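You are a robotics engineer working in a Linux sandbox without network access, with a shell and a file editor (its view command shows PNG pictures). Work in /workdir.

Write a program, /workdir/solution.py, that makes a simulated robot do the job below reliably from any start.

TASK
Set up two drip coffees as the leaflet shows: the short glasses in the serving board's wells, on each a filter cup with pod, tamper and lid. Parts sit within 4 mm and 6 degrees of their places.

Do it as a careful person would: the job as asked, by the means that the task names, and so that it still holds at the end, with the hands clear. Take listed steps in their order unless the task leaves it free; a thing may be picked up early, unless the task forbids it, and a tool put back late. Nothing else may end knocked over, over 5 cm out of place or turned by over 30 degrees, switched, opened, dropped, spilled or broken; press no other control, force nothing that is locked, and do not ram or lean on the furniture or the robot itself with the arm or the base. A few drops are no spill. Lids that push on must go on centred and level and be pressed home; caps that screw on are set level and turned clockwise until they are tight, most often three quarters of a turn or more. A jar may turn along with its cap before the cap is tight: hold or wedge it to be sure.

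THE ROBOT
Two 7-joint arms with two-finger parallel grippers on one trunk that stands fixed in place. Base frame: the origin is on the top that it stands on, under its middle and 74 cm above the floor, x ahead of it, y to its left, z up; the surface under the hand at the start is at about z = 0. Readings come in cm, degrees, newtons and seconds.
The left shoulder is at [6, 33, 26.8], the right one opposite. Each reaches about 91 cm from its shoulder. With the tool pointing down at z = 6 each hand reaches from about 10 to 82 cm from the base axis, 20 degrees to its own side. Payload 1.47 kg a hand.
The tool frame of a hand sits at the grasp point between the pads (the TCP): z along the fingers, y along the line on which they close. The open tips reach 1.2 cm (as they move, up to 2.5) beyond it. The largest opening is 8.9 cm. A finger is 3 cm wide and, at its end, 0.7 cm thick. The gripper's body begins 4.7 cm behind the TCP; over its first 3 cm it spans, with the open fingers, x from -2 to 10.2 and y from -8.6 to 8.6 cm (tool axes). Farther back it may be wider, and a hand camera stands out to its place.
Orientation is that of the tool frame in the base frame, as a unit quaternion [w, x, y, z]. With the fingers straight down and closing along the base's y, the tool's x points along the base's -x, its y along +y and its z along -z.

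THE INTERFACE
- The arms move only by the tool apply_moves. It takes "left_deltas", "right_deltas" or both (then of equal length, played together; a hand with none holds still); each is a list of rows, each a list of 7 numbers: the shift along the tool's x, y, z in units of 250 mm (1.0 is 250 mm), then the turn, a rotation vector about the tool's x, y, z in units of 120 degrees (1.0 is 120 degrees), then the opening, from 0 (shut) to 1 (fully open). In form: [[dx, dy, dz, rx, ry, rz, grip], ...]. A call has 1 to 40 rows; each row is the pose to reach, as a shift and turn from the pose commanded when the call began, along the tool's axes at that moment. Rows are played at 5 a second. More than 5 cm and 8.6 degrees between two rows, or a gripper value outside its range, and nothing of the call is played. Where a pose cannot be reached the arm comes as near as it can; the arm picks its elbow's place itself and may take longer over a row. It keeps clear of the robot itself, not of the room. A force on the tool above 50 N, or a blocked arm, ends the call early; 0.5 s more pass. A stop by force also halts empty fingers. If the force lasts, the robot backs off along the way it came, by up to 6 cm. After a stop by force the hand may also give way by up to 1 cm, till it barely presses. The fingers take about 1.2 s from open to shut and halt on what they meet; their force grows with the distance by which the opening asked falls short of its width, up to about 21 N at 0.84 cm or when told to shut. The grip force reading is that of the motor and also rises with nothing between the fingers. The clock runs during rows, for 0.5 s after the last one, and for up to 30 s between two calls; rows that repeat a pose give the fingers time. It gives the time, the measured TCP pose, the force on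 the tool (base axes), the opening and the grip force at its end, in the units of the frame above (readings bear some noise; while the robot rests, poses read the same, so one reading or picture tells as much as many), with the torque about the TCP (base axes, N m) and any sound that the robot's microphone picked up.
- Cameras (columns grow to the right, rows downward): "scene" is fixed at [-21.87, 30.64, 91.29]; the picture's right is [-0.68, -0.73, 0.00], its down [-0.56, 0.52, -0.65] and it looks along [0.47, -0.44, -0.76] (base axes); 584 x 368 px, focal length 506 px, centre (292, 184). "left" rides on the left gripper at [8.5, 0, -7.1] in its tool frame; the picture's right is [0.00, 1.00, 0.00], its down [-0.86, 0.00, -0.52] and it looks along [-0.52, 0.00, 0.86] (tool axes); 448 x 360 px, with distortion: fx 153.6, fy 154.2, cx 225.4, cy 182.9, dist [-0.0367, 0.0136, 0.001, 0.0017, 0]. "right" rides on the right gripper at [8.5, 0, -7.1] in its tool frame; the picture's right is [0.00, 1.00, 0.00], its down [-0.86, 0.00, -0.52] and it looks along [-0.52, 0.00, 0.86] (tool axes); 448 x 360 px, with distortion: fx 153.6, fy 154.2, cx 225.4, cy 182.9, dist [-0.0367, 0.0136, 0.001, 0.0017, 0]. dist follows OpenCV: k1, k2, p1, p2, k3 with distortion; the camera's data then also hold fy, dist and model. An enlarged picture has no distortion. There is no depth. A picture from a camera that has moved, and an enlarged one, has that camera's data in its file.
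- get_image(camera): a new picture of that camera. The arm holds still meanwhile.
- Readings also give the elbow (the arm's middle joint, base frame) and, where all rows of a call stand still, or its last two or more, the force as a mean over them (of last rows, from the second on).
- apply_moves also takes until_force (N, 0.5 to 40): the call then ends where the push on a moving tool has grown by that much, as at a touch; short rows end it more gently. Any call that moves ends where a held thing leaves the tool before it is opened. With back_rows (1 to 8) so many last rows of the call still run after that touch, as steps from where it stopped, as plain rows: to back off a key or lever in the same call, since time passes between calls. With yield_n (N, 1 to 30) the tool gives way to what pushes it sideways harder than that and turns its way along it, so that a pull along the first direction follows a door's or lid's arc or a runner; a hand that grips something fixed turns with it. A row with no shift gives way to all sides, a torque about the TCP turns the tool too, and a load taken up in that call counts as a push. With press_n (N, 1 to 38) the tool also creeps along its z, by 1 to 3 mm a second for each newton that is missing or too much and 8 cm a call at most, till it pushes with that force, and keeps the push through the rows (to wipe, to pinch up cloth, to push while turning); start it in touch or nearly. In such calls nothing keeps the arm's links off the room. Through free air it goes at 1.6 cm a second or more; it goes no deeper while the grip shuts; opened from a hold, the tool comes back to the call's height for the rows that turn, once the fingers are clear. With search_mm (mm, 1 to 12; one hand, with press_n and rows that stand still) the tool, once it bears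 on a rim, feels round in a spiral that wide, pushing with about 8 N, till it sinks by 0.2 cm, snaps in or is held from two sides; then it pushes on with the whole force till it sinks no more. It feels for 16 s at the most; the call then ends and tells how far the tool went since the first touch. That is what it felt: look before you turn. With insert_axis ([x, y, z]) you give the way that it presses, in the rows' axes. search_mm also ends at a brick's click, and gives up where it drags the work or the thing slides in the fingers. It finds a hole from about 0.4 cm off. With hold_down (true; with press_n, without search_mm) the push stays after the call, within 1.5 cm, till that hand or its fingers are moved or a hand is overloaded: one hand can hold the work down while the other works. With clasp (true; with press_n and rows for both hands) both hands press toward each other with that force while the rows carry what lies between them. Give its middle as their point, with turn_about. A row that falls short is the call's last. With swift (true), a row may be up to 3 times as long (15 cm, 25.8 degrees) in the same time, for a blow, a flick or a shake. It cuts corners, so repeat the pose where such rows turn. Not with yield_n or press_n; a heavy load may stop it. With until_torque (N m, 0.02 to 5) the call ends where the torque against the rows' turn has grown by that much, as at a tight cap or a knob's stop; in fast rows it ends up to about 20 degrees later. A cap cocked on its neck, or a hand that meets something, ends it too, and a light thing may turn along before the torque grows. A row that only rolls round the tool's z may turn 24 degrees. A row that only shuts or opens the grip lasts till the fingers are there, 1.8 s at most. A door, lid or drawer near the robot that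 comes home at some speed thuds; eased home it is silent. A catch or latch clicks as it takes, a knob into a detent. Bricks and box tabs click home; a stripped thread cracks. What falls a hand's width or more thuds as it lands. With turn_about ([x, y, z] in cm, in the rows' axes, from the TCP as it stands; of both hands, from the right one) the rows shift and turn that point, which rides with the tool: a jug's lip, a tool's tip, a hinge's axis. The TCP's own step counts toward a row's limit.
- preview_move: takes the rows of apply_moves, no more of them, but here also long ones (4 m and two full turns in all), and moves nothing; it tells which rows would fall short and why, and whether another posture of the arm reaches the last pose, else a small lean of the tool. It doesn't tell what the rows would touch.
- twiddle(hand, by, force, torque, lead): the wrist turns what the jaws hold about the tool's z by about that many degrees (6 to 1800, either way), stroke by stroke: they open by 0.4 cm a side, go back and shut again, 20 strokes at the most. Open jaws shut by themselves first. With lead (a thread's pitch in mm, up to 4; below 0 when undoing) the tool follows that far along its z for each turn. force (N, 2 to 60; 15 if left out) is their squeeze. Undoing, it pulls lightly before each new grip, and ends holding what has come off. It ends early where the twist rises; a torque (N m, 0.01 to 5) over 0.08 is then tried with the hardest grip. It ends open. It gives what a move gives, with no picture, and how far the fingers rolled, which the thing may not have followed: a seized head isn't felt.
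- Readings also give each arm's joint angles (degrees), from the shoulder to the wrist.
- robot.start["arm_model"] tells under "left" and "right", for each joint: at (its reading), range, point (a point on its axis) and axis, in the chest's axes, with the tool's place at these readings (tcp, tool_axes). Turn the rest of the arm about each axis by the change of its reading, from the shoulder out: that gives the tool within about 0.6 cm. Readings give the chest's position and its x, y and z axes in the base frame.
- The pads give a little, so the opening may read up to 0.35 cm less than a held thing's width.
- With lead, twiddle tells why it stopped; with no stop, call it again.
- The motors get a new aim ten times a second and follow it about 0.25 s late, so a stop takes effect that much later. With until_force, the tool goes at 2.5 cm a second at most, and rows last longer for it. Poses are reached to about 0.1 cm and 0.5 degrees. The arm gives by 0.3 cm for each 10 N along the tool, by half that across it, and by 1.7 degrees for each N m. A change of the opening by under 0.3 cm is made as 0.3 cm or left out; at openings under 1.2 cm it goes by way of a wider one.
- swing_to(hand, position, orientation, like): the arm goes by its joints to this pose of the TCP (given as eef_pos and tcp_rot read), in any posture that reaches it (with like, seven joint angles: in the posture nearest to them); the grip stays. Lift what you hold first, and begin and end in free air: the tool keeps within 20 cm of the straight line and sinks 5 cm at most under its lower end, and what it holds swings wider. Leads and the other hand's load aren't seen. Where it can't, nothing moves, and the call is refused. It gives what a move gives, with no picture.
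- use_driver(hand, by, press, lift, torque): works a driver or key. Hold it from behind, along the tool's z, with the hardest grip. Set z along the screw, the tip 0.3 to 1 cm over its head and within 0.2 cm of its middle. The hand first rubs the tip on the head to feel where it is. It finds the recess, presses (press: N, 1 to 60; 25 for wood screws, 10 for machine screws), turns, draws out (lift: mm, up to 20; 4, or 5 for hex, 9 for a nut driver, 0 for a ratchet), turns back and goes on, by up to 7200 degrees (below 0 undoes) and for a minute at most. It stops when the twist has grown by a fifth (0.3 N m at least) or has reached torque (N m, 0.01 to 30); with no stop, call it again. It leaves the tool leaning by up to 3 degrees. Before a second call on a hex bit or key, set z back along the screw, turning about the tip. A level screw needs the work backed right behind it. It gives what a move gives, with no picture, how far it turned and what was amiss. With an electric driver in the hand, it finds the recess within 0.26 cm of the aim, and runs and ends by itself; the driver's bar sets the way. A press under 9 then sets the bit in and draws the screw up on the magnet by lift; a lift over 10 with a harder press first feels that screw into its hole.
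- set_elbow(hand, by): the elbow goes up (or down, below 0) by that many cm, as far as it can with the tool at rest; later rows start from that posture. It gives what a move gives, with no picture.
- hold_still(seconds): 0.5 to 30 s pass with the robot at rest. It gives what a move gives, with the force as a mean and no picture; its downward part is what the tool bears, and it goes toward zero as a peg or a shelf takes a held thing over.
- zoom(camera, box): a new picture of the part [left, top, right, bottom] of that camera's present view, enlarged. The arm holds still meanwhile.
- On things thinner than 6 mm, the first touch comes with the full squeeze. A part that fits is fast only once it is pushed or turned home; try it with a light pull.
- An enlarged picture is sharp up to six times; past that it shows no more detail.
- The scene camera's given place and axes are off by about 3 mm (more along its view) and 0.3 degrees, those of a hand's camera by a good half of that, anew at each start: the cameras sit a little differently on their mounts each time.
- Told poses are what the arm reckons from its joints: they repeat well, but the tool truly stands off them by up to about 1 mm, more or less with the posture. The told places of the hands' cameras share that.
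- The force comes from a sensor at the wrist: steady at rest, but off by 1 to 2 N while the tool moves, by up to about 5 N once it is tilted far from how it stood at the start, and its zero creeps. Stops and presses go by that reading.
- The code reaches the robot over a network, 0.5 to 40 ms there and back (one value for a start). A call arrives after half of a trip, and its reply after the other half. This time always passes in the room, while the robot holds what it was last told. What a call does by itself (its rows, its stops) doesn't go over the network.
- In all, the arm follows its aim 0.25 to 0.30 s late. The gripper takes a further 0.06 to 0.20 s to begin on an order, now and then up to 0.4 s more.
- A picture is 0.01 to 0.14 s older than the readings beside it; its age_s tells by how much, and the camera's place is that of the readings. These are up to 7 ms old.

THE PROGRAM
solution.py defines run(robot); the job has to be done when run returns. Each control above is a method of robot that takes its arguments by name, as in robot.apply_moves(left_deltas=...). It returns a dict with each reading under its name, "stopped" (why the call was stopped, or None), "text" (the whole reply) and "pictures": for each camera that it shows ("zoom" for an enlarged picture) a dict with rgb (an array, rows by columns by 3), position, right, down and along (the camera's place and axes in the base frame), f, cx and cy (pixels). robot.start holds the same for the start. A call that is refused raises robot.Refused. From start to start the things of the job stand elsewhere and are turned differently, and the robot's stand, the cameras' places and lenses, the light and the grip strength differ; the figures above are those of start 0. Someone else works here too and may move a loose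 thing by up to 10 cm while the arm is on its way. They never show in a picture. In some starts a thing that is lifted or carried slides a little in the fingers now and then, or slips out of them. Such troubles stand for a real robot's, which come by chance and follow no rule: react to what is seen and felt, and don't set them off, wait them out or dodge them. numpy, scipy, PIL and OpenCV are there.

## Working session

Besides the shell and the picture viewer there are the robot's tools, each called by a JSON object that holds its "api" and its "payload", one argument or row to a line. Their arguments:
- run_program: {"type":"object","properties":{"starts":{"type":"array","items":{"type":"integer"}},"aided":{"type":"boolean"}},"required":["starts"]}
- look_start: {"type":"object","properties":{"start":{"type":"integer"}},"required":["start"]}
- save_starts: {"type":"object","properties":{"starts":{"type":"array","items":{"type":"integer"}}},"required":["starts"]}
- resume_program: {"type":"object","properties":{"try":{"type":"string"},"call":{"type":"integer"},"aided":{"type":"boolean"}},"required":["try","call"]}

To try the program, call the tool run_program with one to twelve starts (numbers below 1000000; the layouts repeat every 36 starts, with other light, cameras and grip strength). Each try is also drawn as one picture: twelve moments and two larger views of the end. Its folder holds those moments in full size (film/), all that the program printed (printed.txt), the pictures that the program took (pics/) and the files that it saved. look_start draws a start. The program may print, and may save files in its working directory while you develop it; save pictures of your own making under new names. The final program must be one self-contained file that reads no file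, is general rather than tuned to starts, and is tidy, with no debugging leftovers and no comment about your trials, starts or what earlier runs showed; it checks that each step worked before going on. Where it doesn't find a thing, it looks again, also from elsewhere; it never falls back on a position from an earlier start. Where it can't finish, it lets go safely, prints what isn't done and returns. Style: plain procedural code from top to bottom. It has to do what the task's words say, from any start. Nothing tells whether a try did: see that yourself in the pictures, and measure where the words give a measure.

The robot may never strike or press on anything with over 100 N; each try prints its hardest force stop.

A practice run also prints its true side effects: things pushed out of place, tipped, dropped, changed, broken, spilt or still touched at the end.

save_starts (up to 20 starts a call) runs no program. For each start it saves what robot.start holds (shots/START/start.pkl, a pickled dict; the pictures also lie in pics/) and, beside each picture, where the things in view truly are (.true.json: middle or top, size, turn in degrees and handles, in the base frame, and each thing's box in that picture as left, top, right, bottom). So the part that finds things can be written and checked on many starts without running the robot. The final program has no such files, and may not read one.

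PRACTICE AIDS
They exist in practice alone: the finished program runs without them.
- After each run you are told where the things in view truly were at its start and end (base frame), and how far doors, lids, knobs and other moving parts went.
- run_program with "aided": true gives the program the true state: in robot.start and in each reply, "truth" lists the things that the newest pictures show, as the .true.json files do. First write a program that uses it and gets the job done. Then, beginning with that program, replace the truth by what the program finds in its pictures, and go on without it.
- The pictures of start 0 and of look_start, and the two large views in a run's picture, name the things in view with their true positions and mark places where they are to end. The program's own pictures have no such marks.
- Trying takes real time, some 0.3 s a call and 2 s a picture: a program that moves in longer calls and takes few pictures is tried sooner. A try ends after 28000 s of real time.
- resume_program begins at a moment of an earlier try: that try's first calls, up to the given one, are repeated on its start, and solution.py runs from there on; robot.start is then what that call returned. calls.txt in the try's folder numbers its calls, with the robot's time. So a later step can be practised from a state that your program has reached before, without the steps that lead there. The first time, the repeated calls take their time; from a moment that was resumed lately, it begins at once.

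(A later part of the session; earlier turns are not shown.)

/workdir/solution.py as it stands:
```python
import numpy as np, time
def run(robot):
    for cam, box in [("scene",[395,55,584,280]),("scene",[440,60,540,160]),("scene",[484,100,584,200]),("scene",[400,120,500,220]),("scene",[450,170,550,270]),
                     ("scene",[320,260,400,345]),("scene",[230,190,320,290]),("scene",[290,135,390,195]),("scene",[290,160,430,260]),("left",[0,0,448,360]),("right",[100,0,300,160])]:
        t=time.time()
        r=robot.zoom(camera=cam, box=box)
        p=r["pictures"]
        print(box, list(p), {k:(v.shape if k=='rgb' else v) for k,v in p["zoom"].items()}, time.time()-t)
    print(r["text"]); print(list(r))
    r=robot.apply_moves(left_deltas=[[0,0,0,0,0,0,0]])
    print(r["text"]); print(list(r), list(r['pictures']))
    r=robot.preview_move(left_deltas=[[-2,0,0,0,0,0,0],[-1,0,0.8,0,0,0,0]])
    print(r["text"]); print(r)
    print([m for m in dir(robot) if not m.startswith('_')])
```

{"api": "run_program", "payload": {
  "starts": [1],
  "aided": true
}}

```text
start 1: the program ran to its end; ended at 2 s after 13 calls; force stops 0; side effects: none; picture: runs/004_start1/film.png
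truly, at the start (base frame, cm): serving board middle [43.4, -18.2, 1.2], turned -32.0 degrees; short glass middle [41.4, -31.1, 3.9], turned 51.0 degrees; filter cup middle [8.2, -7.7, 2.9], turned 146.0 degrees; coffee pod middle [24.1, -27.5, 0.8], turned -84.0 degrees; coffee tamper middle [26.3, -8.1, 1.5], turned -65.0 degrees; filter lid middle [35.5, 4.0, 1.5], turned 81.0 degrees; short glass middle [44.8, -45.2, 3.9], turned -28.0 degrees; filter cup middle [67.4, -38.3, 2.9], turned -126.0 degrees; coffee pod middle [59.0, -32.4, 0.8], turned -68.0 degrees; coffee tamper middle [62.6, -15.9, 1.5], turned 17.0 degrees; filter lid middle [43.2, -2.9, 1.5], turned -135.0 degrees; coffee leaflet middle [67.3, 7.5, 13.3], turned -36.0 degrees
truly, at the end (base frame, cm): serving board middle [43.4, -18.2, 1.2], turned -32.0 degrees; short glass middle [41.4, -31.1, 3.9], turned 51.0 degrees; filter cup middle [8.2, -7.7, 2.9], turned 146.0 degrees; coffee pod middle [24.1, -27.5, 0.8], turned -84.0 degrees; coffee tamper middle [26.3, -8.1, 1.5], turned -65.0 degrees; filter lid middle [35.5, 4.0, 1.5], turned 81.0 degrees; short glass middle [44.8, -45.2, 3.9], turned -28.0 degrees; filter cup middle [67.4, -38.3, 2.9], turned -126.0 degrees; coffee pod middle [59.0, -32.4, 0.8], turned -68.0 degrees; coffee tamper middle [62.6, -15.9, 1.5], turned 17.0 degrees; filter lid middle [43.2, -2.9, 1.5], turned -135.0 degrees; coffee leaflet middle [67.3, 7.5, 13.3], turned -36.0 degrees
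ger_force', 'right_joint angles', 'right_elbow', "left joints allow a turn about the tool's z of", 'chest position', 'chest axes', 'truth', 'pictures'] []
left hand would fall short: row 1, 2 (row 1: the arm is stretched; short by 30.7 cm and 0.0 degrees; no clear posture reaches the last pose from here; it does with the tool turned by [0.0, -15.0, 0.0] degrees about the base axes)
{'stopped': None, 'text': 'left hand would fall short: row 1, 2 (row 1: the arm is stretched; short by 30.7 cm and 0.0 degrees; no clear posture reaches the last pose from here; it does with the tool turned by [0.0, -15.0, 0.0] degrees about the base axes)', 'left hand would fall short': 'row 1, 2 (row 1: the arm is stretched; short by 30.7 cm and 0.0 degrees; no clear posture reaches the last pose from here; it does with the tool turned by [0.0, -15.0, 0.0] degrees about the base axes)', 'truth': [{'name': 'serving board', 'centre': [43.4, -18.2, 1.2], 'size': [25.0, 11.6, 2.4], 'yaw': -32.0, 'tilt': 0, 'foot_top_z': [0.0, 2.4]}, {'name': 'short glass', 'centre': [41.4, -31.1, 3.9], 'size': [6.0, 5.8, 7.8], 'yaw': 51.0, 'tilt': 0, 'foot_top_z': [0.0, 7.8]}, {'name': 'filter cup', 'centre': [8.2, -7.7, 2.9], 'size': [8.4, 8.4, 5.8], 'yaw': 146.0, 'tilt': 0, 'foot_top_z': [0.0, 5.8]}, {'name': 'coffee pod', 'centre': [24.1, -27.5, 0.8], 'size': [4.7, 4.7, 1.6], 'yaw': -84.0, 'tilt': 0, 'foot_top_z': [0.0, 1.6]}, {'name': 'coffee tamper', 'centre': [26.3, -8.1, 1.5], 'size': [4.8, 4.8, 2.9], 'yaw': -65.0, 'tilt': 0, 'foot_top_z': [0.0, 2.9]}, {'name': 'filter lid', 'centre': [35.5, 4.0, 1.5], 'size': [6.2, 6.2, 3.0], 'yaw': 81.0, 'tilt': 0, 'foot_top_z': [0.0, 3.0]}, {'name': 'short glass', 'centre': [44.8, -45.2, 3.9], 'size': [6.0, 5.8, 7.8], 'yaw': -28.0, 'tilt': 0, 'foot_top_z': [0.0, 7.8]},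 {'name': 'filter cup', 'centre': [67.4, -38.3, 2.9], 'size': [8.4, 8.4, 5.8], 'yaw': -126.0, 'tilt': 0, 'foot_top_z': [0.0, 5.8]}, {'name': 'coffee pod', 'centre': [59.0, -32.4, 0.8], 'size': [4.7, 4.7, 1.6], 'yaw': -68.0, 'tilt': 0, 'foot_top_z': [0.0, 1.6]}, {'name': 'coffee tamper', 'centre': [62.6, -15.9, 1.5], 'size': [4.8, 4.8, 2.9], 'yaw': 17.0, 'tilt': 0, 'foot_top_z': [0.0, 2.9]}, {'name': 'filter lid', 'centre': [43.2, -2.9, 1.5], 'size': [6.2, 6.2, 3.0], 'yaw': -135.0, 'tilt': 0, 'foot_top_z': [0.0, 3.0]}, {'name': 'coffee leaflet', 'centre': [67.3, 7.5, 13.3], 'size': [42.0, 19.3, 26.5], 'yaw': -36.0, 'tilt': 0, 'foot_top_z': [0.0, 26.5]}], 'pictures': {}}
['Refused', 'start']
```

```bash
cd /workdir/runs/004_start1; ls . pics; cat calls.txt; head -c 6000 printed.txt
```

```text
.:
calls.txt
film
film.png
pics
printed.txt
solution.py

pics:
000_left.json
000_left.png
000_right.json
000_right.png
000_scene.json
000_scene.png
001_zoom.json
001_zoom.png
002_zoom.json
002_zoom.png
003_zoom.json
003_zoom.png
004_zoom.json
004_zoom.png
005_zoom.json
005_zoom.png
006_zoom.json
006_zoom.png
007_zoom.json
007_zoom.png
008_zoom.json
008_zoom.png
009_zoom.json
009_zoom.png
010_zoom.json
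010_zoom.png
011_zoom.json
011_zoom.png
1 0.0 s zoom
2 0.0 s zoom
3 0.1 s zoom
4 0.1 s zoom
5 0.1 s zoom
6 0.1 s zoom
7 0.1 s zoom
8 0.1 s zoom
9 0.1 s zoom
10 0.1 s zoom
11 0.2 s zoom
12 1.9 s apply_moves
13 1.9 s preview_move
[395, 55, 584, 280] ['zoom'] {'position': array([ 86.16, -77.26,  70.86]), 'right': array([0.7236, 0.6902, 0.    ]), 'down': array([ 0.4567, -0.4787, -0.7499]), 'along': array([-0.5176,  0.5426, -0.6616]), 'f': 660.7, 'cx': 106.4, 'cy': 211.0, 'age_s': 0.11, 'rgb': (368, 584, 3)} 0.38336634635925293
[440, 60, 540, 160] ['zoom'] {'position': array([ 86.16, -77.26,  70.86]), 'right': array([0.7236, 0.6902, 0.    ]), 'down': array([ 0.4567, -0.4787, -0.7499]), 'along': array([-0.5176,  0.5426, -0.6616]), 'f': 1486.5, 'cx': -436.6, 'cy': 456.3, 'age_s': 0.12, 'rgb': (368, 584, 3)} 0.26653409004211426
[484, 100, 584, 200] ['zoom'] {'position': array([ 86.16, -77.26,  70.86]), 'right': array([0.7236, 0.6902, 0.    ]), 'down': array([ 0.4567, -0.4787, -0.7499]), 'along': array([-0.5176,  0.5426, -0.6616]), 'f': 1486.5, 'cx': -490.6, 'cy': 309.1, 'age_s': 0.106, 'rgb': (368, 584, 3)} 0.23450136184692383
[400, 120, 500, 220] ['zoom'] {'position': array([ 86.16, -77.26,  70.86]), 'right': array([0.7236, 0.6902, 0.    ]), 'down': array([ 0.4567, -0.4787, -0.7499]), 'along': array([-0.5176,  0.5426, -0.6616]), 'f': 1486.5, 'cx': -289.4, 'cy': 235.5, 'age_s': 0.116, 'rgb': (368, 584, 3)} 0.23190546035766602
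[450, 170, 550, 270] ['zoom'] {'position': array([ 86.16, -77.26,  70.86]), 'right': array([0.7236, 0.6902, 0.    ]), 'down': array([ 0.4567, -0.4787, -0.7499]), 'along': array([-0.5176,  0.5426, -0.6616]), 'f': 1486.5, 'cx': -473.4, 'cy': 51.5, 'age_s': 0.126, 'rgb': (368, 584, 3)} 0.23727822303771973
[320, 260, 400, 345] ['zoom'] {'position': array([ 86.16, -77.26,  70.86]), 'right': array([0.7236, 0.6902, 0.    ]), 'down': array([ 0.4567, -0.4787, -0.7499]), 'along': array([-0.5176,  0.5426, -0.6616]), 'f': 1748.8, 'cx': -2.4, 'cy': -329.0, 'age_s': 0.103, 'rgb': (368, 584, 3)} 0.25621652603149414
[230, 190, 320, 290] ['zoom'] {'position': array([ 86.16, -77.26,  70.86]), 'right': array([0.7236, 0.6902, 0.    ]), 'down': array([ 0.4567, -0.4787, -0.7499]), 'along': array([-0.5176,  0.5426, -0.6616]), 'f': 1486.5, 'cx': 354.6, 'cy': -22.1, 'age_s': 0.123, 'rgb': (368, 584, 3)} 0.2629225254058838
[290, 135, 390, 195] ['zoom'] {'position': array([ 86.16, -77.26,  70.86]), 'right': array([0.7236, 0.6902, 0.    ]), 'down': array([ 0.4567, -0.4787, -0.7499]), 'along': array([-0.5176,  0.5426, -0.6616]), 'f': 2359.0, 'cx': 11.7, 'cy': 295.0, 'age_s': 0.099, 'rgb': (368, 584, 3)} 0.28076815605163574
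[290, 160, 430, 260] ['zoom'] {'position': array([ 86.16, -77.26,  70.86]), 'right': array([0.7236, 0.6902, 0.    ]), 'down': array([ 0.4567, -0.4787, -0.7499]), 'along': array([-0.5176,  0.5426, -0.6616]), 'f': 1486.5, 'cx': 41.8, 'cy': 88.3, 'age_s': 0.119, 'rgb': (368, 584, 3)} 0.24791860580444336
[0, 0, 448, 360] ['zoom'] {'position': array([37.8 ,  1.08, 33.99]), 'right': array([-4.0e-04,  1.0e+00,  1.7e-03]), 'down': array([ 8.564e-01, -5.000e-04,  5.163e-01]), 'along': array([ 0.5163,  0.0017, -0.8564]), 'f': 149.7, 'cx': 226.7, 'cy': 182.6, 'age_s': 0.124, 'rgb': (358, 448, 3)} 0.26531982421875
[100, 0, 300, 160] ['zoom'] {'position': array([ 33.68, -48.22,  36.33]), 'right': array([-2.0e-04,  1.0e+00,  2.6e-03]), 'down': array([ 0.8568, -0.0011,  0.5158]), 'along': array([ 0.5158,  0.0024, -0.8567]), 'f': 334.3, 'cx': 282.1, 'cy': 408.1, 'age_s': 0.121, 'rgb': (358, 448, 3)} 0.26109862327575684
2.18 times; it has an f, cx and cy of its own
['stopped', 'text', '2.18 times; it has an f, cx and cy of its own', 'truth', 'pictures']
clock: 1.9
left_eef_pos: [46.32, 1.2, 27.01]
left_tcp_rot: [0.0, -0.001, 1.0, 0.0]
left_force: [0.1, 0.0, 0.0]
left_mean force: [0.02, 0.01, 0.0]
left_wrist_torque: [0.0, 0.01, 0.0]
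left_opening: 0.0
left_finger_force: 23.0
left_joint angles: [24.7, 7.2, 14.5, 101.5, -1.9, 71.5, -140.3]
left_elbow: [13.4, 28.2, 55.2]
right_eef_pos: [42.12, -48.27, 29.19]
right_tcp_rot: [0.0, 0.0, 1.0, 0.001]
right_force: [0.2, 0.1, 0.0]
right_mean force: [0.01, 0.01, 0.0]
right_wrist_torque: [-0.02, 0.03, 0.0]
right_opening: 8.88
right_finger_force: 0.0
right_joint angles: [-71.7, -23.2, 41.2, 123.0, 15.6, 75.5, 143.1]
right_elbow: [6.79, -24.39, 55.31]
left joints allow a turn about the tool's z of: [30.0, -310.0]
chest position: [-0.0, 0.01, 26.79]
chest axes: [[1.0, 0.0, 0.0], [0.0, 1.0, 0.0], [0.0, 0.0, 1.0]]
['stopped', 'text', 'clock', 'left_eef_pos', 'left_tcp_rot', 'left_force', 'left_mean force', 'left_wrist_torque', 'left_opening', 'left_finger_force', 'left_joint angles', 'left_elbow', 'right_eef_pos', 'right_tcp_rot', 'right_force', 'right_mean force', 'right_wrist_torque', 'right_opening', 'right_finger_force', 'right_joint angles', 'right_elbow', "left joints allow a turn about the tool's z of", 'chest position', 'chest axes', 'truth', 'pictures'] []
left hand would fall short: row 1, 2 (row 1: the arm is stretched; short by 30.7 cm and 0.0 degrees; no clear posture reaches the last pose from here; it does with the tool turned by [0.0, -15.0, 0.0] degrees about the base axes)
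{'stopped': None, 'text': 'left hand would fall short: row 1, 2 (row 1: the arm is stretched; short by 30.7 cm and 0.0 degrees; no clear posture reaches the last pose from here; it does with the tool turned by [0.0, -15.0, 0.0] degrees about the base axes)', 'left hand would fall short': 'row 1, 2 (row 1: the arm is stretched; short by 30.7 cm and 0.0 degrees; no clear posture reaches the last pose from here; it does with the tool turned by [0.0, -15.0, 0.0] degrees about the base axes)', 'truth': [{'name': 'serving board', 'centre': [43.4, -18.2, 1.2], 'size': [25.0, 11.6, 2.4], 'yaw': -32.0, 'tilt': 0, 'foot_top_z': [0.0, 2.4]}, {'name': 'short glass', 'centre': [41.4, -31.1, 3.9], 'size': [6.0, 5.8, 7.8], 'yaw': 51.0, 'tilt': 0, 'foot_top_z': [0.0, 7.8]}, {'name': 'filter cup', 'centre': [8.2, -7.7, 2.9], 'size': [8.4, 8.4, 5.8], 'yaw': 146.0, 'tilt': 0, 'foot_top_z': [0.0, 5.8]}, {'name': 'coffee pod', 'centre': [24.1, -27.5, 0.8], 'size': [4.7, 4.7, 1.6], 'yaw': -84.0, 'tilt': 0, 'foot_top_z': [0.0, 1
```

```bash
cd /workdir; cat > tmp/mont.py <<'E'
import sys
from PIL import Image
def mont(files,out,cols=3,scale=1):
    ims=[Image.open(f).convert('RGB') for f in files]
    w=max(i.width for i in ims);h=max(i.height for i in ims)
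    rows=(len(ims)+cols-1)//cols
    W=Image.new('RGB',(w*cols,h*rows))
    for k,i in enumerate(ims): W.paste(i,((k%cols)*w,(k//cols)*h))
    if scale!=1: W=W.resize((int(W.width*scale),int(W.height*scale)),Image.LANCZOS)
    W.save(out)
if __name__=='__main__':
    mont(sys.argv[4:],sys.argv[1],int(sys.argv[2]),float(sys.argv[3]))
E
python3 tmp/mont.py tmp/m.png 3 1 runs/004_start1/pics/00[1-9]_zoom.png
```

```text
(no output)
```

View /workdir/tmp/m.png

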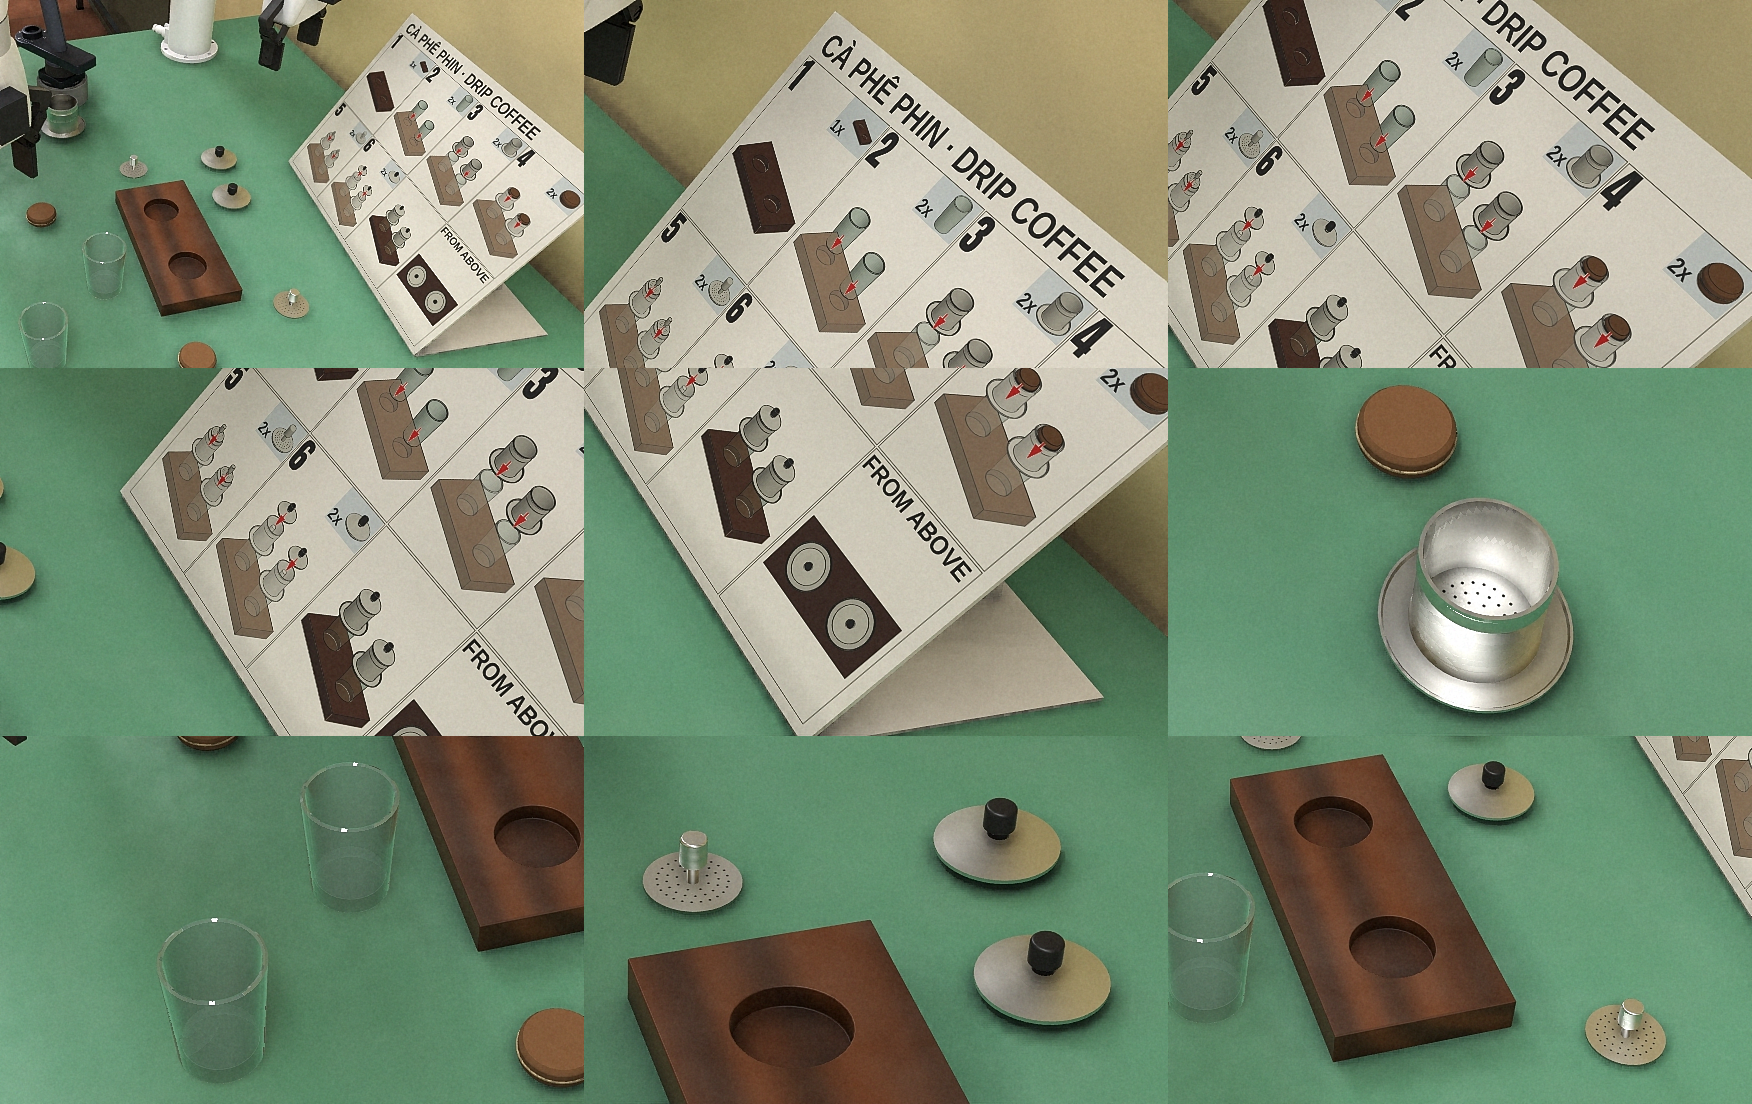

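View /workdir/runs/004_start1/film.png

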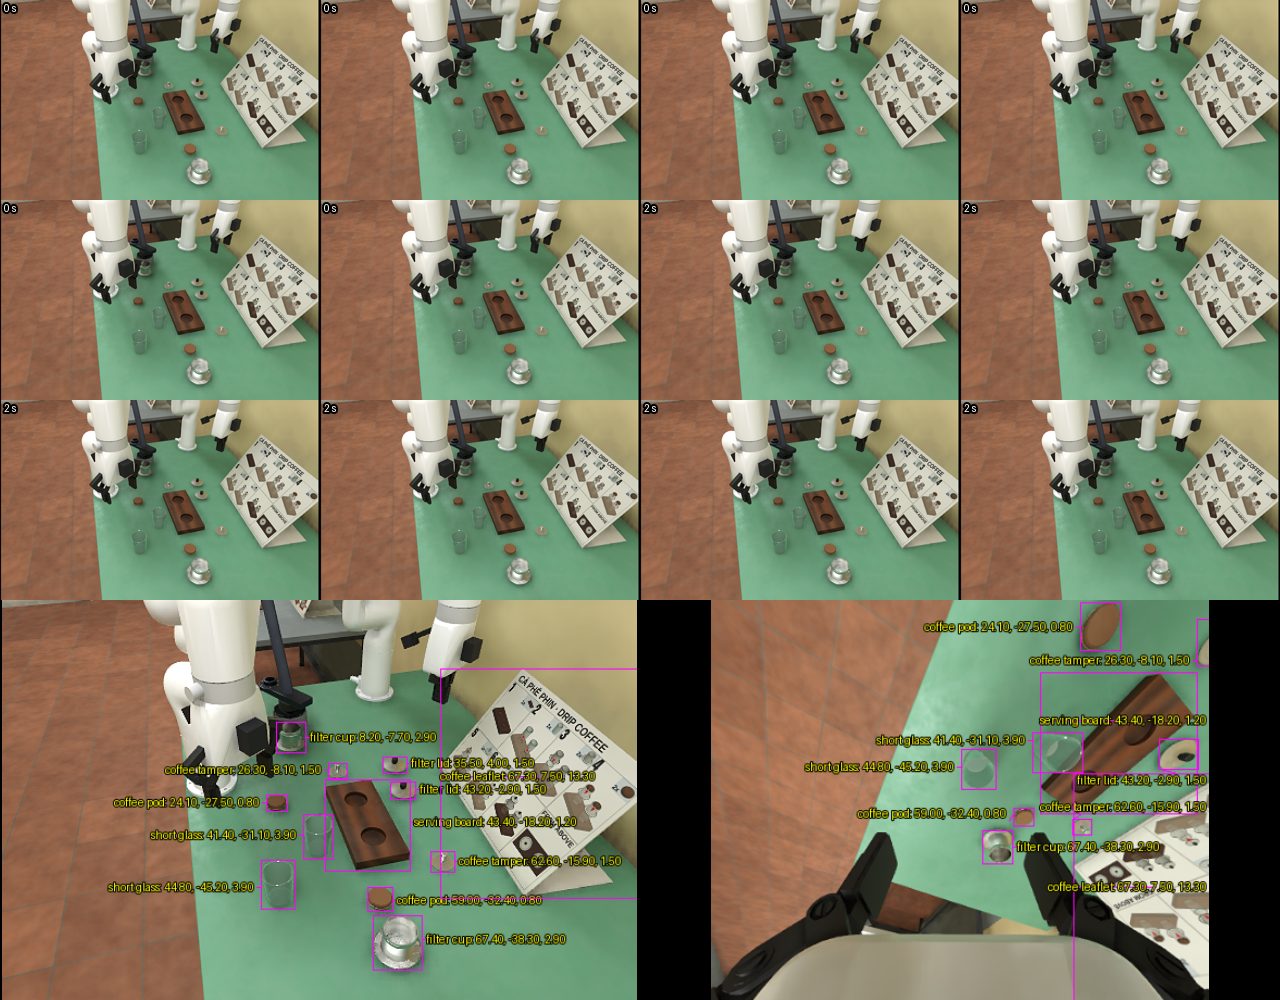

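```bash
cd /workdir; cat > tmp/reach.py <<'E'
import pickle,numpy as np
allt=pickle.load(open('tmp/allt.pkl','rb'))
S={'L':np.array([6,33]),'R':np.array([6,-33])}
for s in allt:
    b=[t for t in allt[s] if t['name']=='serving board'][0]
    a=np.radians(b['yaw']);u=np.array([np.cos(a),np.sin(a)])
    out=[]
    W=[np.array(b['centre'][:2])+k*6*u for k in(-1,1)]
    wd={h:[round(np.linalg.norm(w-S[h])) for w in W] for h in S}
    ok={h:all(16<d<69 for d in wd[h]) for h in S}
    for t in allt[s]:
        if t['name'] in('serving board','coffee leaflet'):continue
        p=np.array(t['centre'][:2]);d={h:np.linalg.norm(p-S[h]) for h in S}
        good=any(ok[h] and 20<d[h]<70 for h in S)
        if not good or np.linalg.norm(p)<18: out.append(f"{t['name'].split()[1]}{p.tolist()} L{d['L']:.0f} R{d['R']:.0f}")
    print(s,wd,out)
# min gaps
for s in allt:
    T=[t for t in allt[s] if t['name'] not in('serving board','coffee leaflet')]
    m=min((np.linalg.norm(np.array(a['centre'][:2])-b['centre'][:2])-a['size'][0]/2-b['size'][0]/2,a['name'],b['name']) for a in T for b in T if a is not b)
    def box(b,t):
        a=np.radians(b['yaw']);d=np.array(t['centre'][:2])-b['centre'][:2]
        q=np.abs([d@[np.cos(a),np.sin(a)],d@[-np.sin(a),np.cos(a)]])-np.array(b['size'][:2])/2
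        return np.linalg.norm(np.maximum(q,0))-t['size'][0]/2
    b=[t for t in allt[s] if t['name']=='serving board'][0];l=[t for t in allt[s] if t['name']=='coffee leaflet'][0]
    print(s,round(m[0],1),m[1:],round(min(box(b,t) for t in T),1),round(min(box(l,t) for t in T),1),end=' | ')
E
python3 tmp/reach.py
```

```text
0 {'L': [40, 51], 'R': [44, 37]} ['glass[12.6, 1.3] L32 R35']
1 {'L': [58, 69], 'R': [37, 44]} ['cup[8.2, -7.7] L41 R25', 'pod[24.1, -27.5] L63 R19']
2 {'L': [56, 67], 'R': [20, 13]} ['lid[17.0, -0.7] L35 R34', 'glass[43.6, -54.6] L95 R43', 'cup[30.1, -58.7] L95 R35', 'pod[37.4, -42.9] L82 R33', 'tamper[12.6, -46.4] L80 R15', 'lid[44.2, -32.9] L76 R38']
3 {'L': [42, 54], 'R': [34, 31]} ['glass[13.2, -9.7] L43 R24', 'cup[6.2, 13.4] L20 R46']
4 {'L': [41, 35], 'R': [72, 60]} ['tamper[76.5, 20.4] L72 R88', 'glass[10.1, 21.0] L13 R54', 'lid[16.7, 2.2] L33 R37']
5 {'L': [47, 39], 'R': [37, 47]} []
6 {'L': [53, 65], 'R': [34, 31]} ['glass[16.1, 4.2] L31 R39']
7 {'L': [59, 70], 'R': [35, 43]} ['cup[12.9, 1.1] L33 R35', 'pod[25.2, -32.6] L68 R19']
8 {'L': [59, 49], 'R': [77, 67]} ['glass[79.6, 11.4] L77 R86', 'pod[86.9, 30.2] L81 R103', 'tamper[77.8, 28.8] L72 R95']
9 {'L': [46, 56], 'R': [40, 33]} ['glass[13.4, -0.3] L34 R34', 'glass[13.8, -9.6] L43 R25']
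10 {'L': [43, 54], 'R': [38, 31]} ['pod[13.7, 5.8] L28 R40']
11 {'L': [55, 67], 'R': [25, 28]} ['glass[11.8, -11.8] L45 R22']
12 {'L': [68, 60], 'R': [16, 24]} ['glass[16.9, -5.9] L40 R29', 'glass[46.0, -57.7] L99 R47', 'cup[15.8, -57.5] L91 R26', 'pod[37.3, -50.3] L89 R36', 'tamper[45.1, -45.1] L87 R41', 'lid[43.3, -27.3] L71 R38']
13 {'L': [49, 48], 'R': [29, 20]} []
14 {'L': [57, 47], 'R': [53, 45]} ['cup[77.7, 3.3] L78 R80']
15 {'L': [51, 46], 'R': [35, 27]} []
16 {'L': [56, 66], 'R': [52, 62]} ['cup[85.2, -24.0] L98 R80', 'tamper[82.2, -0.1] L83 R83', 'lid[73.2, 10.2] L71 R80']
17 {'L': [48, 59], 'R': [33, 26]} ['glass[13.4, -6.4] L40 R28', 'tamper[11.3, 2.8] L31 R36']
18 {'L': [54, 66], 'R': [29, 32]} []
19 {'L': [38, 45], 'R': [70, 62]} ['glass[82.3, 5.5] L81 R85', 'tamper[86.1, -7.8] L90 R84']
20 {'L': [78, 73], 'R': [25, 32]} []
21 {'L': [51, 63], 'R': [34, 30]} ['cup[15.4, -7.4] L41 R27', 'pod[22.0, -35.3] L70 R16']
22 {'L': [45, 37], 'R': [74, 63]} ['cup[80.1, 46.4] L75 R109', 'glass[17.8, 20.1] L17 R54', 'cup[5.4, 18.1] L15 R51']
23 {'L': [49, 60], 'R': [52, 61]} ['cup[14.8, -9.8] L44 R25', 'lid[71.8, 7.0] L71 R77', 'cup[83.3, -24.6] L96 R78', 'lid[72.6, -7.1] L78 R71']
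24 {'L': [55, 66], 'R': [33, 39]} ['pod[12.2, 6.4] L27 R40']
25 {'L': [42, 31], 'R': [43, 50]} ['glass[15.2, -1.8] L36 R33']
26 {'L': [52, 41], 'R': [37, 44]} ['lid[17.4, -3.6] L38 R32']
27 {'L': [57, 69], 'R': [31, 32]} ['cup[12.5, -6.7] L40 R27', 'pod[15.1, 6.9] L28 R41']
28 {'L': [46, 58], 'R': [33, 27]} ['glass[13.7, -5.9] L40 R28', 'glass[21.4, -36.0] L71 R16', 'cup[6.3, -44.9] L78 R12']
29 {'L': [65, 55], 'R': [61, 50]} ['cup[79.8, 7.0] L78 R84', 'lid[72.1, -6.8] L77 R71']
30 {'L': [57, 68], 'R': [45, 44]} ['cup[13.0, -5.3] L39 R29', 'cup[82.1, -24.7] L96 R77', 'tamper[81.0, -7.1] L85 R79']
31 {'L': [63, 53], 'R': [78, 67]} ['glass[79.1, 0.9] L80 R81', 'tamper[90.8, 17.1] L86 R98']
32 {'L': [47, 58], 'R': [38, 30]} ['tamper[15.5, -3.2] L37 R31']
33 {'L': [67, 56], 'R': [27, 28]} ['pod[5.9, -50.5] L84 R18', 'tamper[18.8, -44.2] L78 R17']
34 {'L': [47, 59], 'R': [29, 29]} ['glass[9.8, 1.3] L32 R35', 'cup[21.7, -38.9] L74 R17']
35 {'L': [56, 68], 'R': [29, 30]} []
0 4.2 ('coffee pod', 'short glass') 2.5 8.3 | 1 3.7 ('filter cup', 'coffee pod') 3.2 9.1 | 2 6.6 ('coffee pod', 'filter lid') 5.4 4.4 | 3 4.9 ('coffee pod', 'short glass') 2.5 4.0 | 4 6.8 ('filter lid', 'filter lid') 3.7 4.6 | 5 3.6 ('coffee tamper', 'coffee tamper') 3.9 4.1 | 6 7.1 ('short glass', 'filter cup') 4.5 2.5 | 7 4.7 ('coffee tamper', 'filter lid') 3.9 2.5 | 8 4.5 ('coffee pod', 'coffee tamper') 4.7 3.5 | 9 3.3 ('short glass', 'short glass') 4.3 5.5 | 10 3.6 ('coffee tamper', 'filter lid') 3.8 6.0 | 11 4.1 ('coffee pod', 'filter lid') 4.9 3.4 | 12 4.6 ('coffee pod', 'coffee tamper') 7.5 4.9 | 13 5.1 ('filter cup', 'coffee pod') 5.5 3.2 | 14 3.8 ('coffee tamper', 'short glass') 2.0 5.9 | 15 3.7 ('filter cup', 'coffee pod') 4.6 5.4 | 16 5.8 ('short glass', 'filter cup') 3.5 5.8 | 17 3.8 ('short glass',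 'short glass') 5.9 7.2 | 18 4.9 ('filter lid', 'short glass') 3.1 4.4 | 19 4.9 ('coffee pod', 'filter lid') 5.8 5.4 | 20 3.9 ('coffee pod', 'coffee pod') 3.7 6.2 | 21 3.2 ('coffee pod', 'filter lid') 3.2 3.3 | 22 5.4 ('filter cup', 'short glass') 2.9 5.3 | 23 4.0 ('coffee tamper', 'filter lid') 5.2 4.9 | 24 2.9 ('coffee pod', 'coffee tamper') 3.9 3.6 | 25 4.2 ('filter cup', 'filter lid') 3.2 5.9 | 26 6.9 ('coffee pod', 'filter lid') 3.4 4.6 | 27 5.0 ('filter cup', 'coffee pod') 2.6 5.7 | 28 4.0 ('filter cup', 'coffee pod') 3.4 6.6 | 29 3.4 ('coffee tamper', 'filter cup') 2.7 6.5 | 30 4.1 ('coffee pod', 'filter lid') 4.1 4.1 | 31 3.8 ('coffee pod', 'filter lid') 5.4 5.4 | 32 4.2 ('filter lid', 'short glass') 3.9 2.8 | 33 8.1 ('coffee tamper', 'short glass') 4.1 3.4 | 34 3.1 ('filter cup', 'coffee pod') 3.9 3.9 | 35 3.8 ('filter lid', 'filter lid') 4.8 5.7 | 
```

```bash
cd /workdir; python3 -c "
from PIL import Image
W=Image.new('RGB',(584*4,368*6))
for i in range(24):
    W.paste(Image.open(f'shots/{12+i}/pics/000_scene.png'),((i%4)*584,(i//4)*368))
W.resize((1752,1656),Image.LANCZOS).save(f'tmp/scenes1.png')
"; python3 -c "import torch" ; python3 -c "import sklearn"; python3 -c "import matplotlib"; python3 -c "import numba"; which gcc g++
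```

```text
Traceback (most recent call last):
  File "<string>", line 1, in <module>
    import torch
ModuleNotFoundError: No module named 'torch'
Traceback (most recent call last):
  File "<string>", line 1, in <module>
    import sklearn
ModuleNotFoundError: No module named 'sklearn'
Traceback (most recent call last):
  File "<string>", line 1, in <module>
    import matplotlib
ModuleNotFoundError: No module named 'matplotlib'
Traceback (most recent call last):
  File "<string>", line 1, in <module>
    import numba
ModuleNotFoundError: No module named 'numba'
which: no gcc in (/usr/local/sbin:/usr/local/bin:/usr/sbin:/usr/bin:/sbin:/bin)
which: no g++ in (/usr/local/sbin:/usr/local/bin:/usr/sbin:/usr/bin:/sbin:/bin)
```

View /workdir/tmp/scenes1.png

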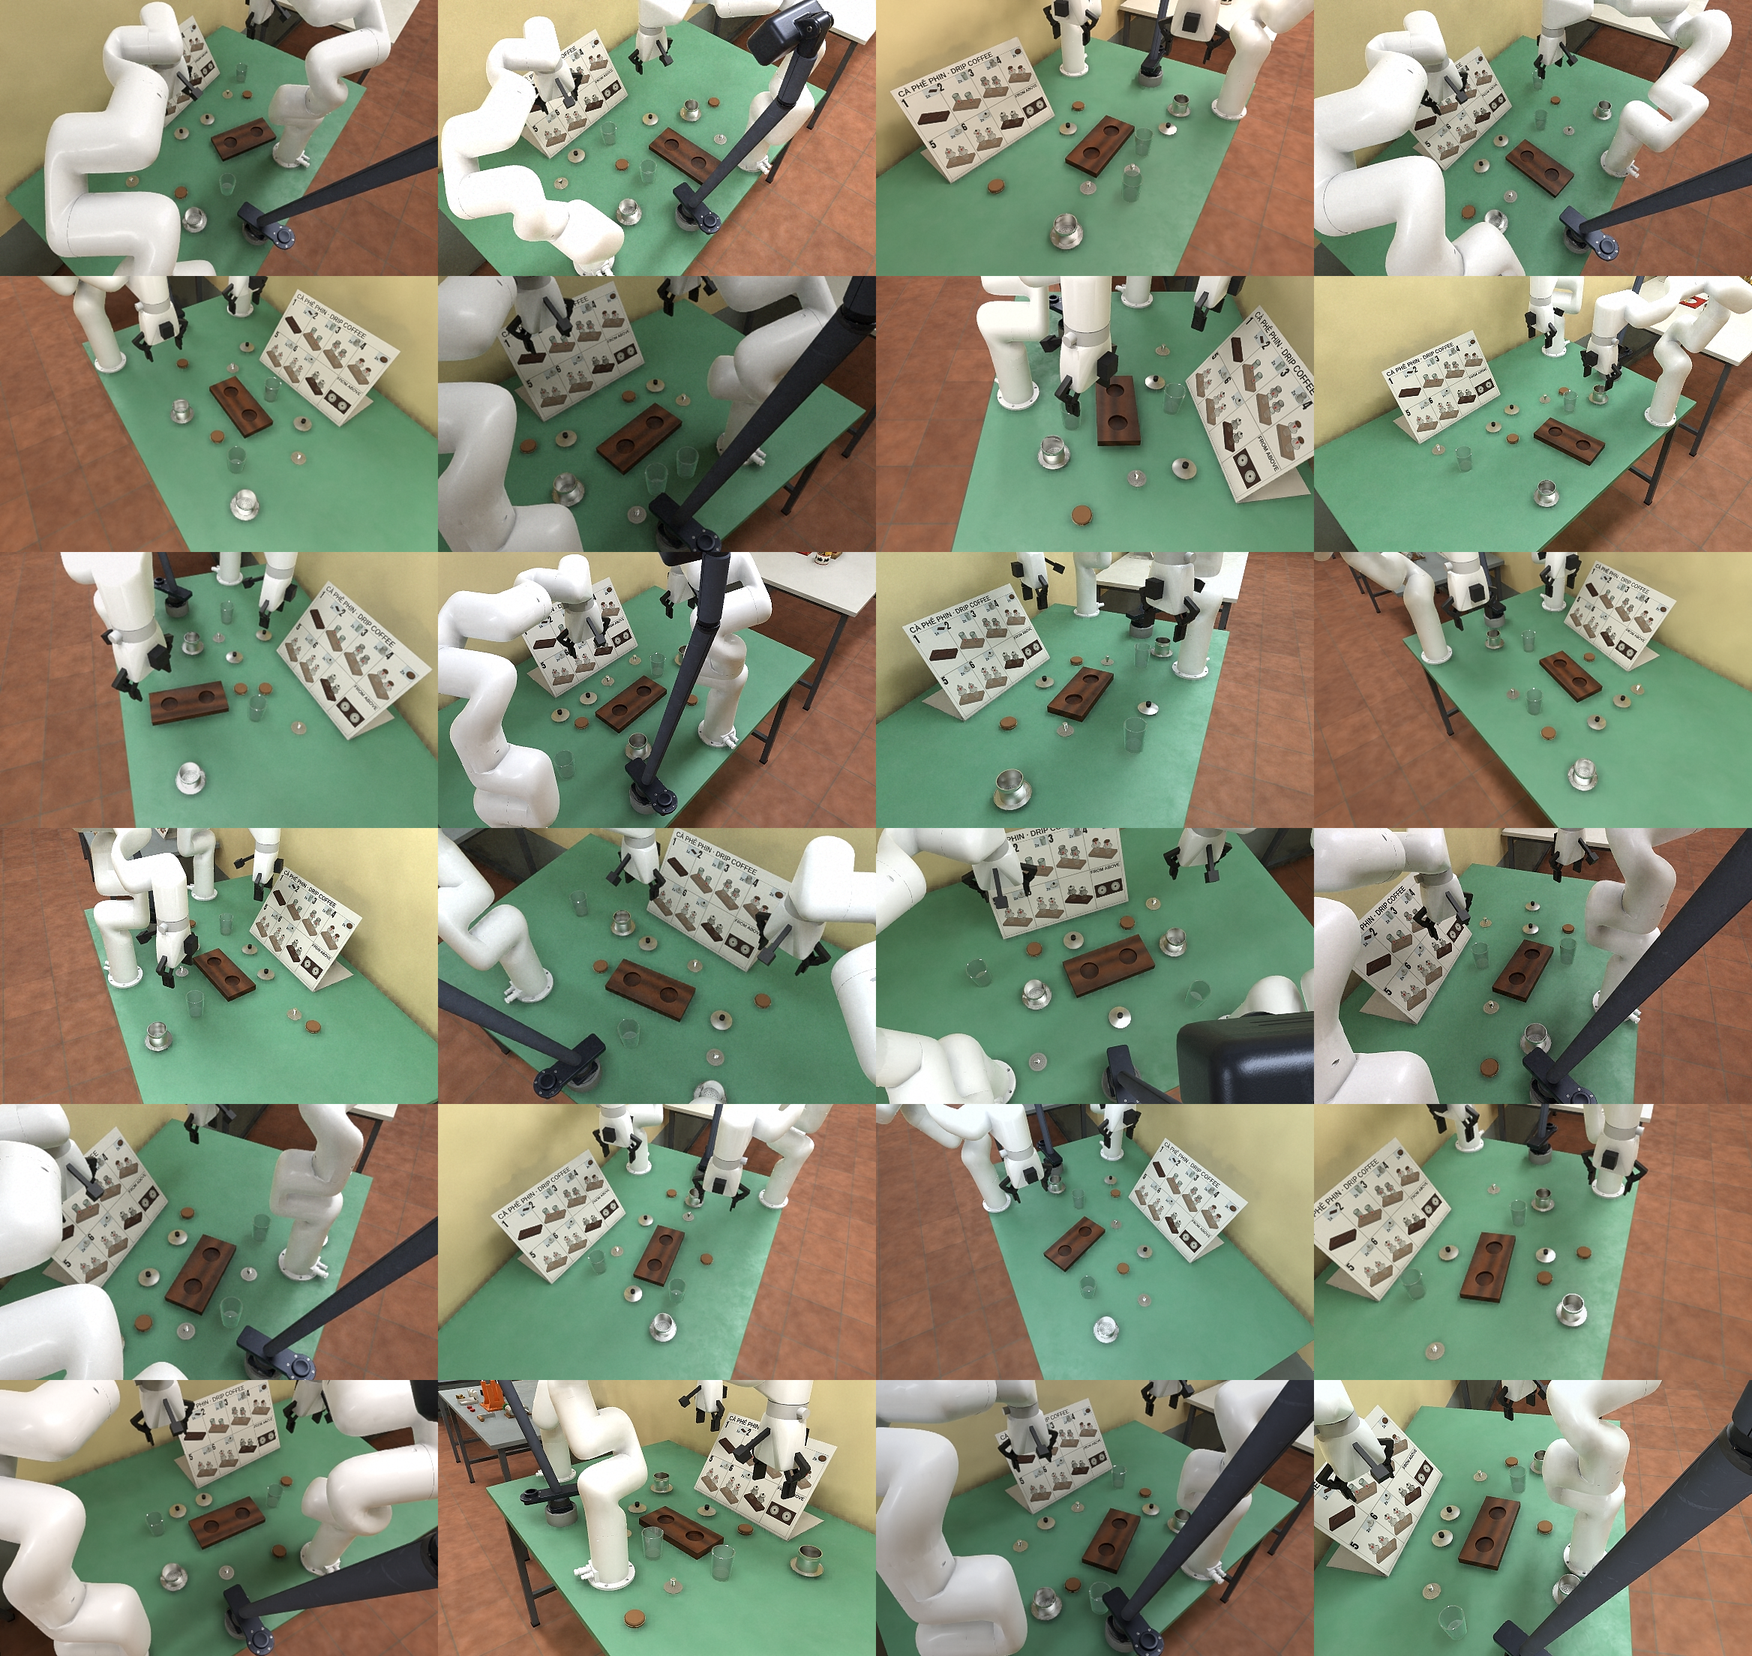

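```bash
cd /workdir; mkdir -p dev; cat > dev/xlib.py <<'E'
import numpy as np, time, pickle, cv2
from scipy.spatial.transform import Rotation as Rot
DOWN=np.diag([-1.,1,-1])
ST={}
LOG=[]
def keep(r):
    if 'clock' in r: ST.update({k:v for k,v in r.items() if k!='pictures'})
    return r
def pose(h):
    q=ST[h+'_tcp_rot']
    return np.array(ST[h+'_eef_pos'],float), Rot.from_quat([q[1],q[2],q[3],q[0]]).as_matrix()
def ori(yaw,tilt=0):
    return Rot.from_euler('z',yaw,degrees=True).as_matrix()@Rot.from_euler('y',-tilt,degrees=True).as_matrix()@DOWN
GR={'left':1.,'right':1.}
def go(robot,h,p,R=None,g=None,step=3.,ang=7.,hold=0,**kw):
    if g is not None: GR[h]=g
    p0,R0=pose(h); R=R0 if R is None else R
    d=R0.T@(np.array(p,float)-p0); w=Rot.from_matrix(R0.T@R).as_rotvec(degrees=True)
    n=int(max(1,np.ceil(np.linalg.norm(d)/step),np.ceil(np.linalg.norm(w)/ang)))
    assert n<=40,n
    rows=[[*(d*k/n/25),*(w*k/n/120),GR[h]] for k in range(1,n+1)]
    rows+= [rows[-1]]*hold
    r=keep(robot.apply_moves(**{h+'_deltas':[[float(x) for x in q] for q in rows]},**kw))
    p1,R1=pose(h)
    print(h,'go',np.round(p,2),'err',np.round(p1-p,2),round(np.degrees(Rot.from_matrix(R1.T@R).magnitude()),2),'F',ST[h+'_force'],'op',ST[h+'_opening'],ST[h+'_finger_force'],'q',ST[h+'_joint angles'],'t',ST['clock'],r['stopped'] or '')
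    return r
def zoom_at(robot,h,P,size,tag=''):
    if h=='scene':
        c=robot.start['pictures']['scene']; d=np.array(P)-c['position']; z=d@c['along']
        u=c['cx']+c['f']*(d@c['right'])/z; v=c['cy']+c['f']*(d@c['down'])/z; s=c['f']*size/2/z; W,H=584,368
    else:
        p,R=pose(h); d=R.T@(np.array(P)-p)-[8.5,0,-7.1]
        z=d@[-.517,0,.856]; x=d[1]/z; y=d@[-.856,0,-.517]/z
        r2=x*x+y*y; k=1-.0367*r2+.0136*r2*r2
        u=225.4+153.6*x*k; v=182.9+154.2*y*k; s=153.6*size/2/z; W,H=448,360
    box=[max(0,u-s),max(0,v-s),min(W,u+s),min(H,v+s)]
    r=robot.zoom(camera=h,box=[int(round(b)) for b in box])
    LOG.append((tag,h,r['pictures']['zoom'],dict(ST),r.get('truth')))
    return r['pictures']['zoom']
def shot(robot,h,tag=''):
    r=robot.get_image(camera=h)
    LOG.append((tag,h,r['pictures'][h],dict(ST),r.get('truth')))
def dump():
    pickle.dump(LOG,open('log.pkl','wb'))
def things(robot,name):
    return [np.array(t['centre']) for t in robot.start['truth'] if t['name']==name]
E
cat dev/xlib.py > solution.py; cat >> solution.py <<'E'
def run(robot):
    keep(robot.start)
    try:
        # table touch at several openings
        h='left'
        go(robot,h,[30,20,12],ori(0))
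        for g in (1,.66,.53,.15):
            go(robot,h,[30,20,3.4],ori(0),g=g,hold=6)
            r=go(robot,h,[30,20,0],ori(0),step=.15,until_force=2)
            print(r['text'][:300].replace('\n',' | '))
        go(robot,h,[30,20,20],ori(0),g=1)
        go(robot,'right',[30,-50,27],ori(0))
        # views of the mast
        go(robot,h,[25,12,20],ori(-90)); shot(robot,h,'mast')
        go(robot,h,[25,12,20],ori(-150,30)); shot(robot,h,'mast')
        go(robot,h,[25,-5,20],ori(-180,30)); shot(robot,h,'mast')
        go(robot,h,[20,20,20],ori(-130,40)); shot(robot,h,'mast')
        go(robot,h,[25,12,20],ori(-90))
        for nm,P in (('glass',[12.6,1.3,3.9]),('pod',[19.3,-9.1,.8]),('tamper',[41.5,10,1.5]),('lid',[45.6,-9.4,1.5]),('board',[32.7,-3.4,2.4]),('cup',[31.4,33.1,2.9])):
            P=np.array(P)
            y=-90 if nm in('glass','pod') else -30
            f=np.array([np.cos(np.radians(y)),np.sin(np.radians(y)),0])
            go(robot,h,P*[1,1,0]+f*8.5+[0,0,14],ori(y)); zoom_at(robot,h,P,11 if nm!='board' else 30,nm)
            go(robot,h,P*[1,1,0]+[0,0,14],ori(y)); zoom_at(robot,h,P,11 if nm!='board' else 30,nm)
            shot(robot,h,nm)
    finally:
        dump()
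E
```

```text
(no output)
```

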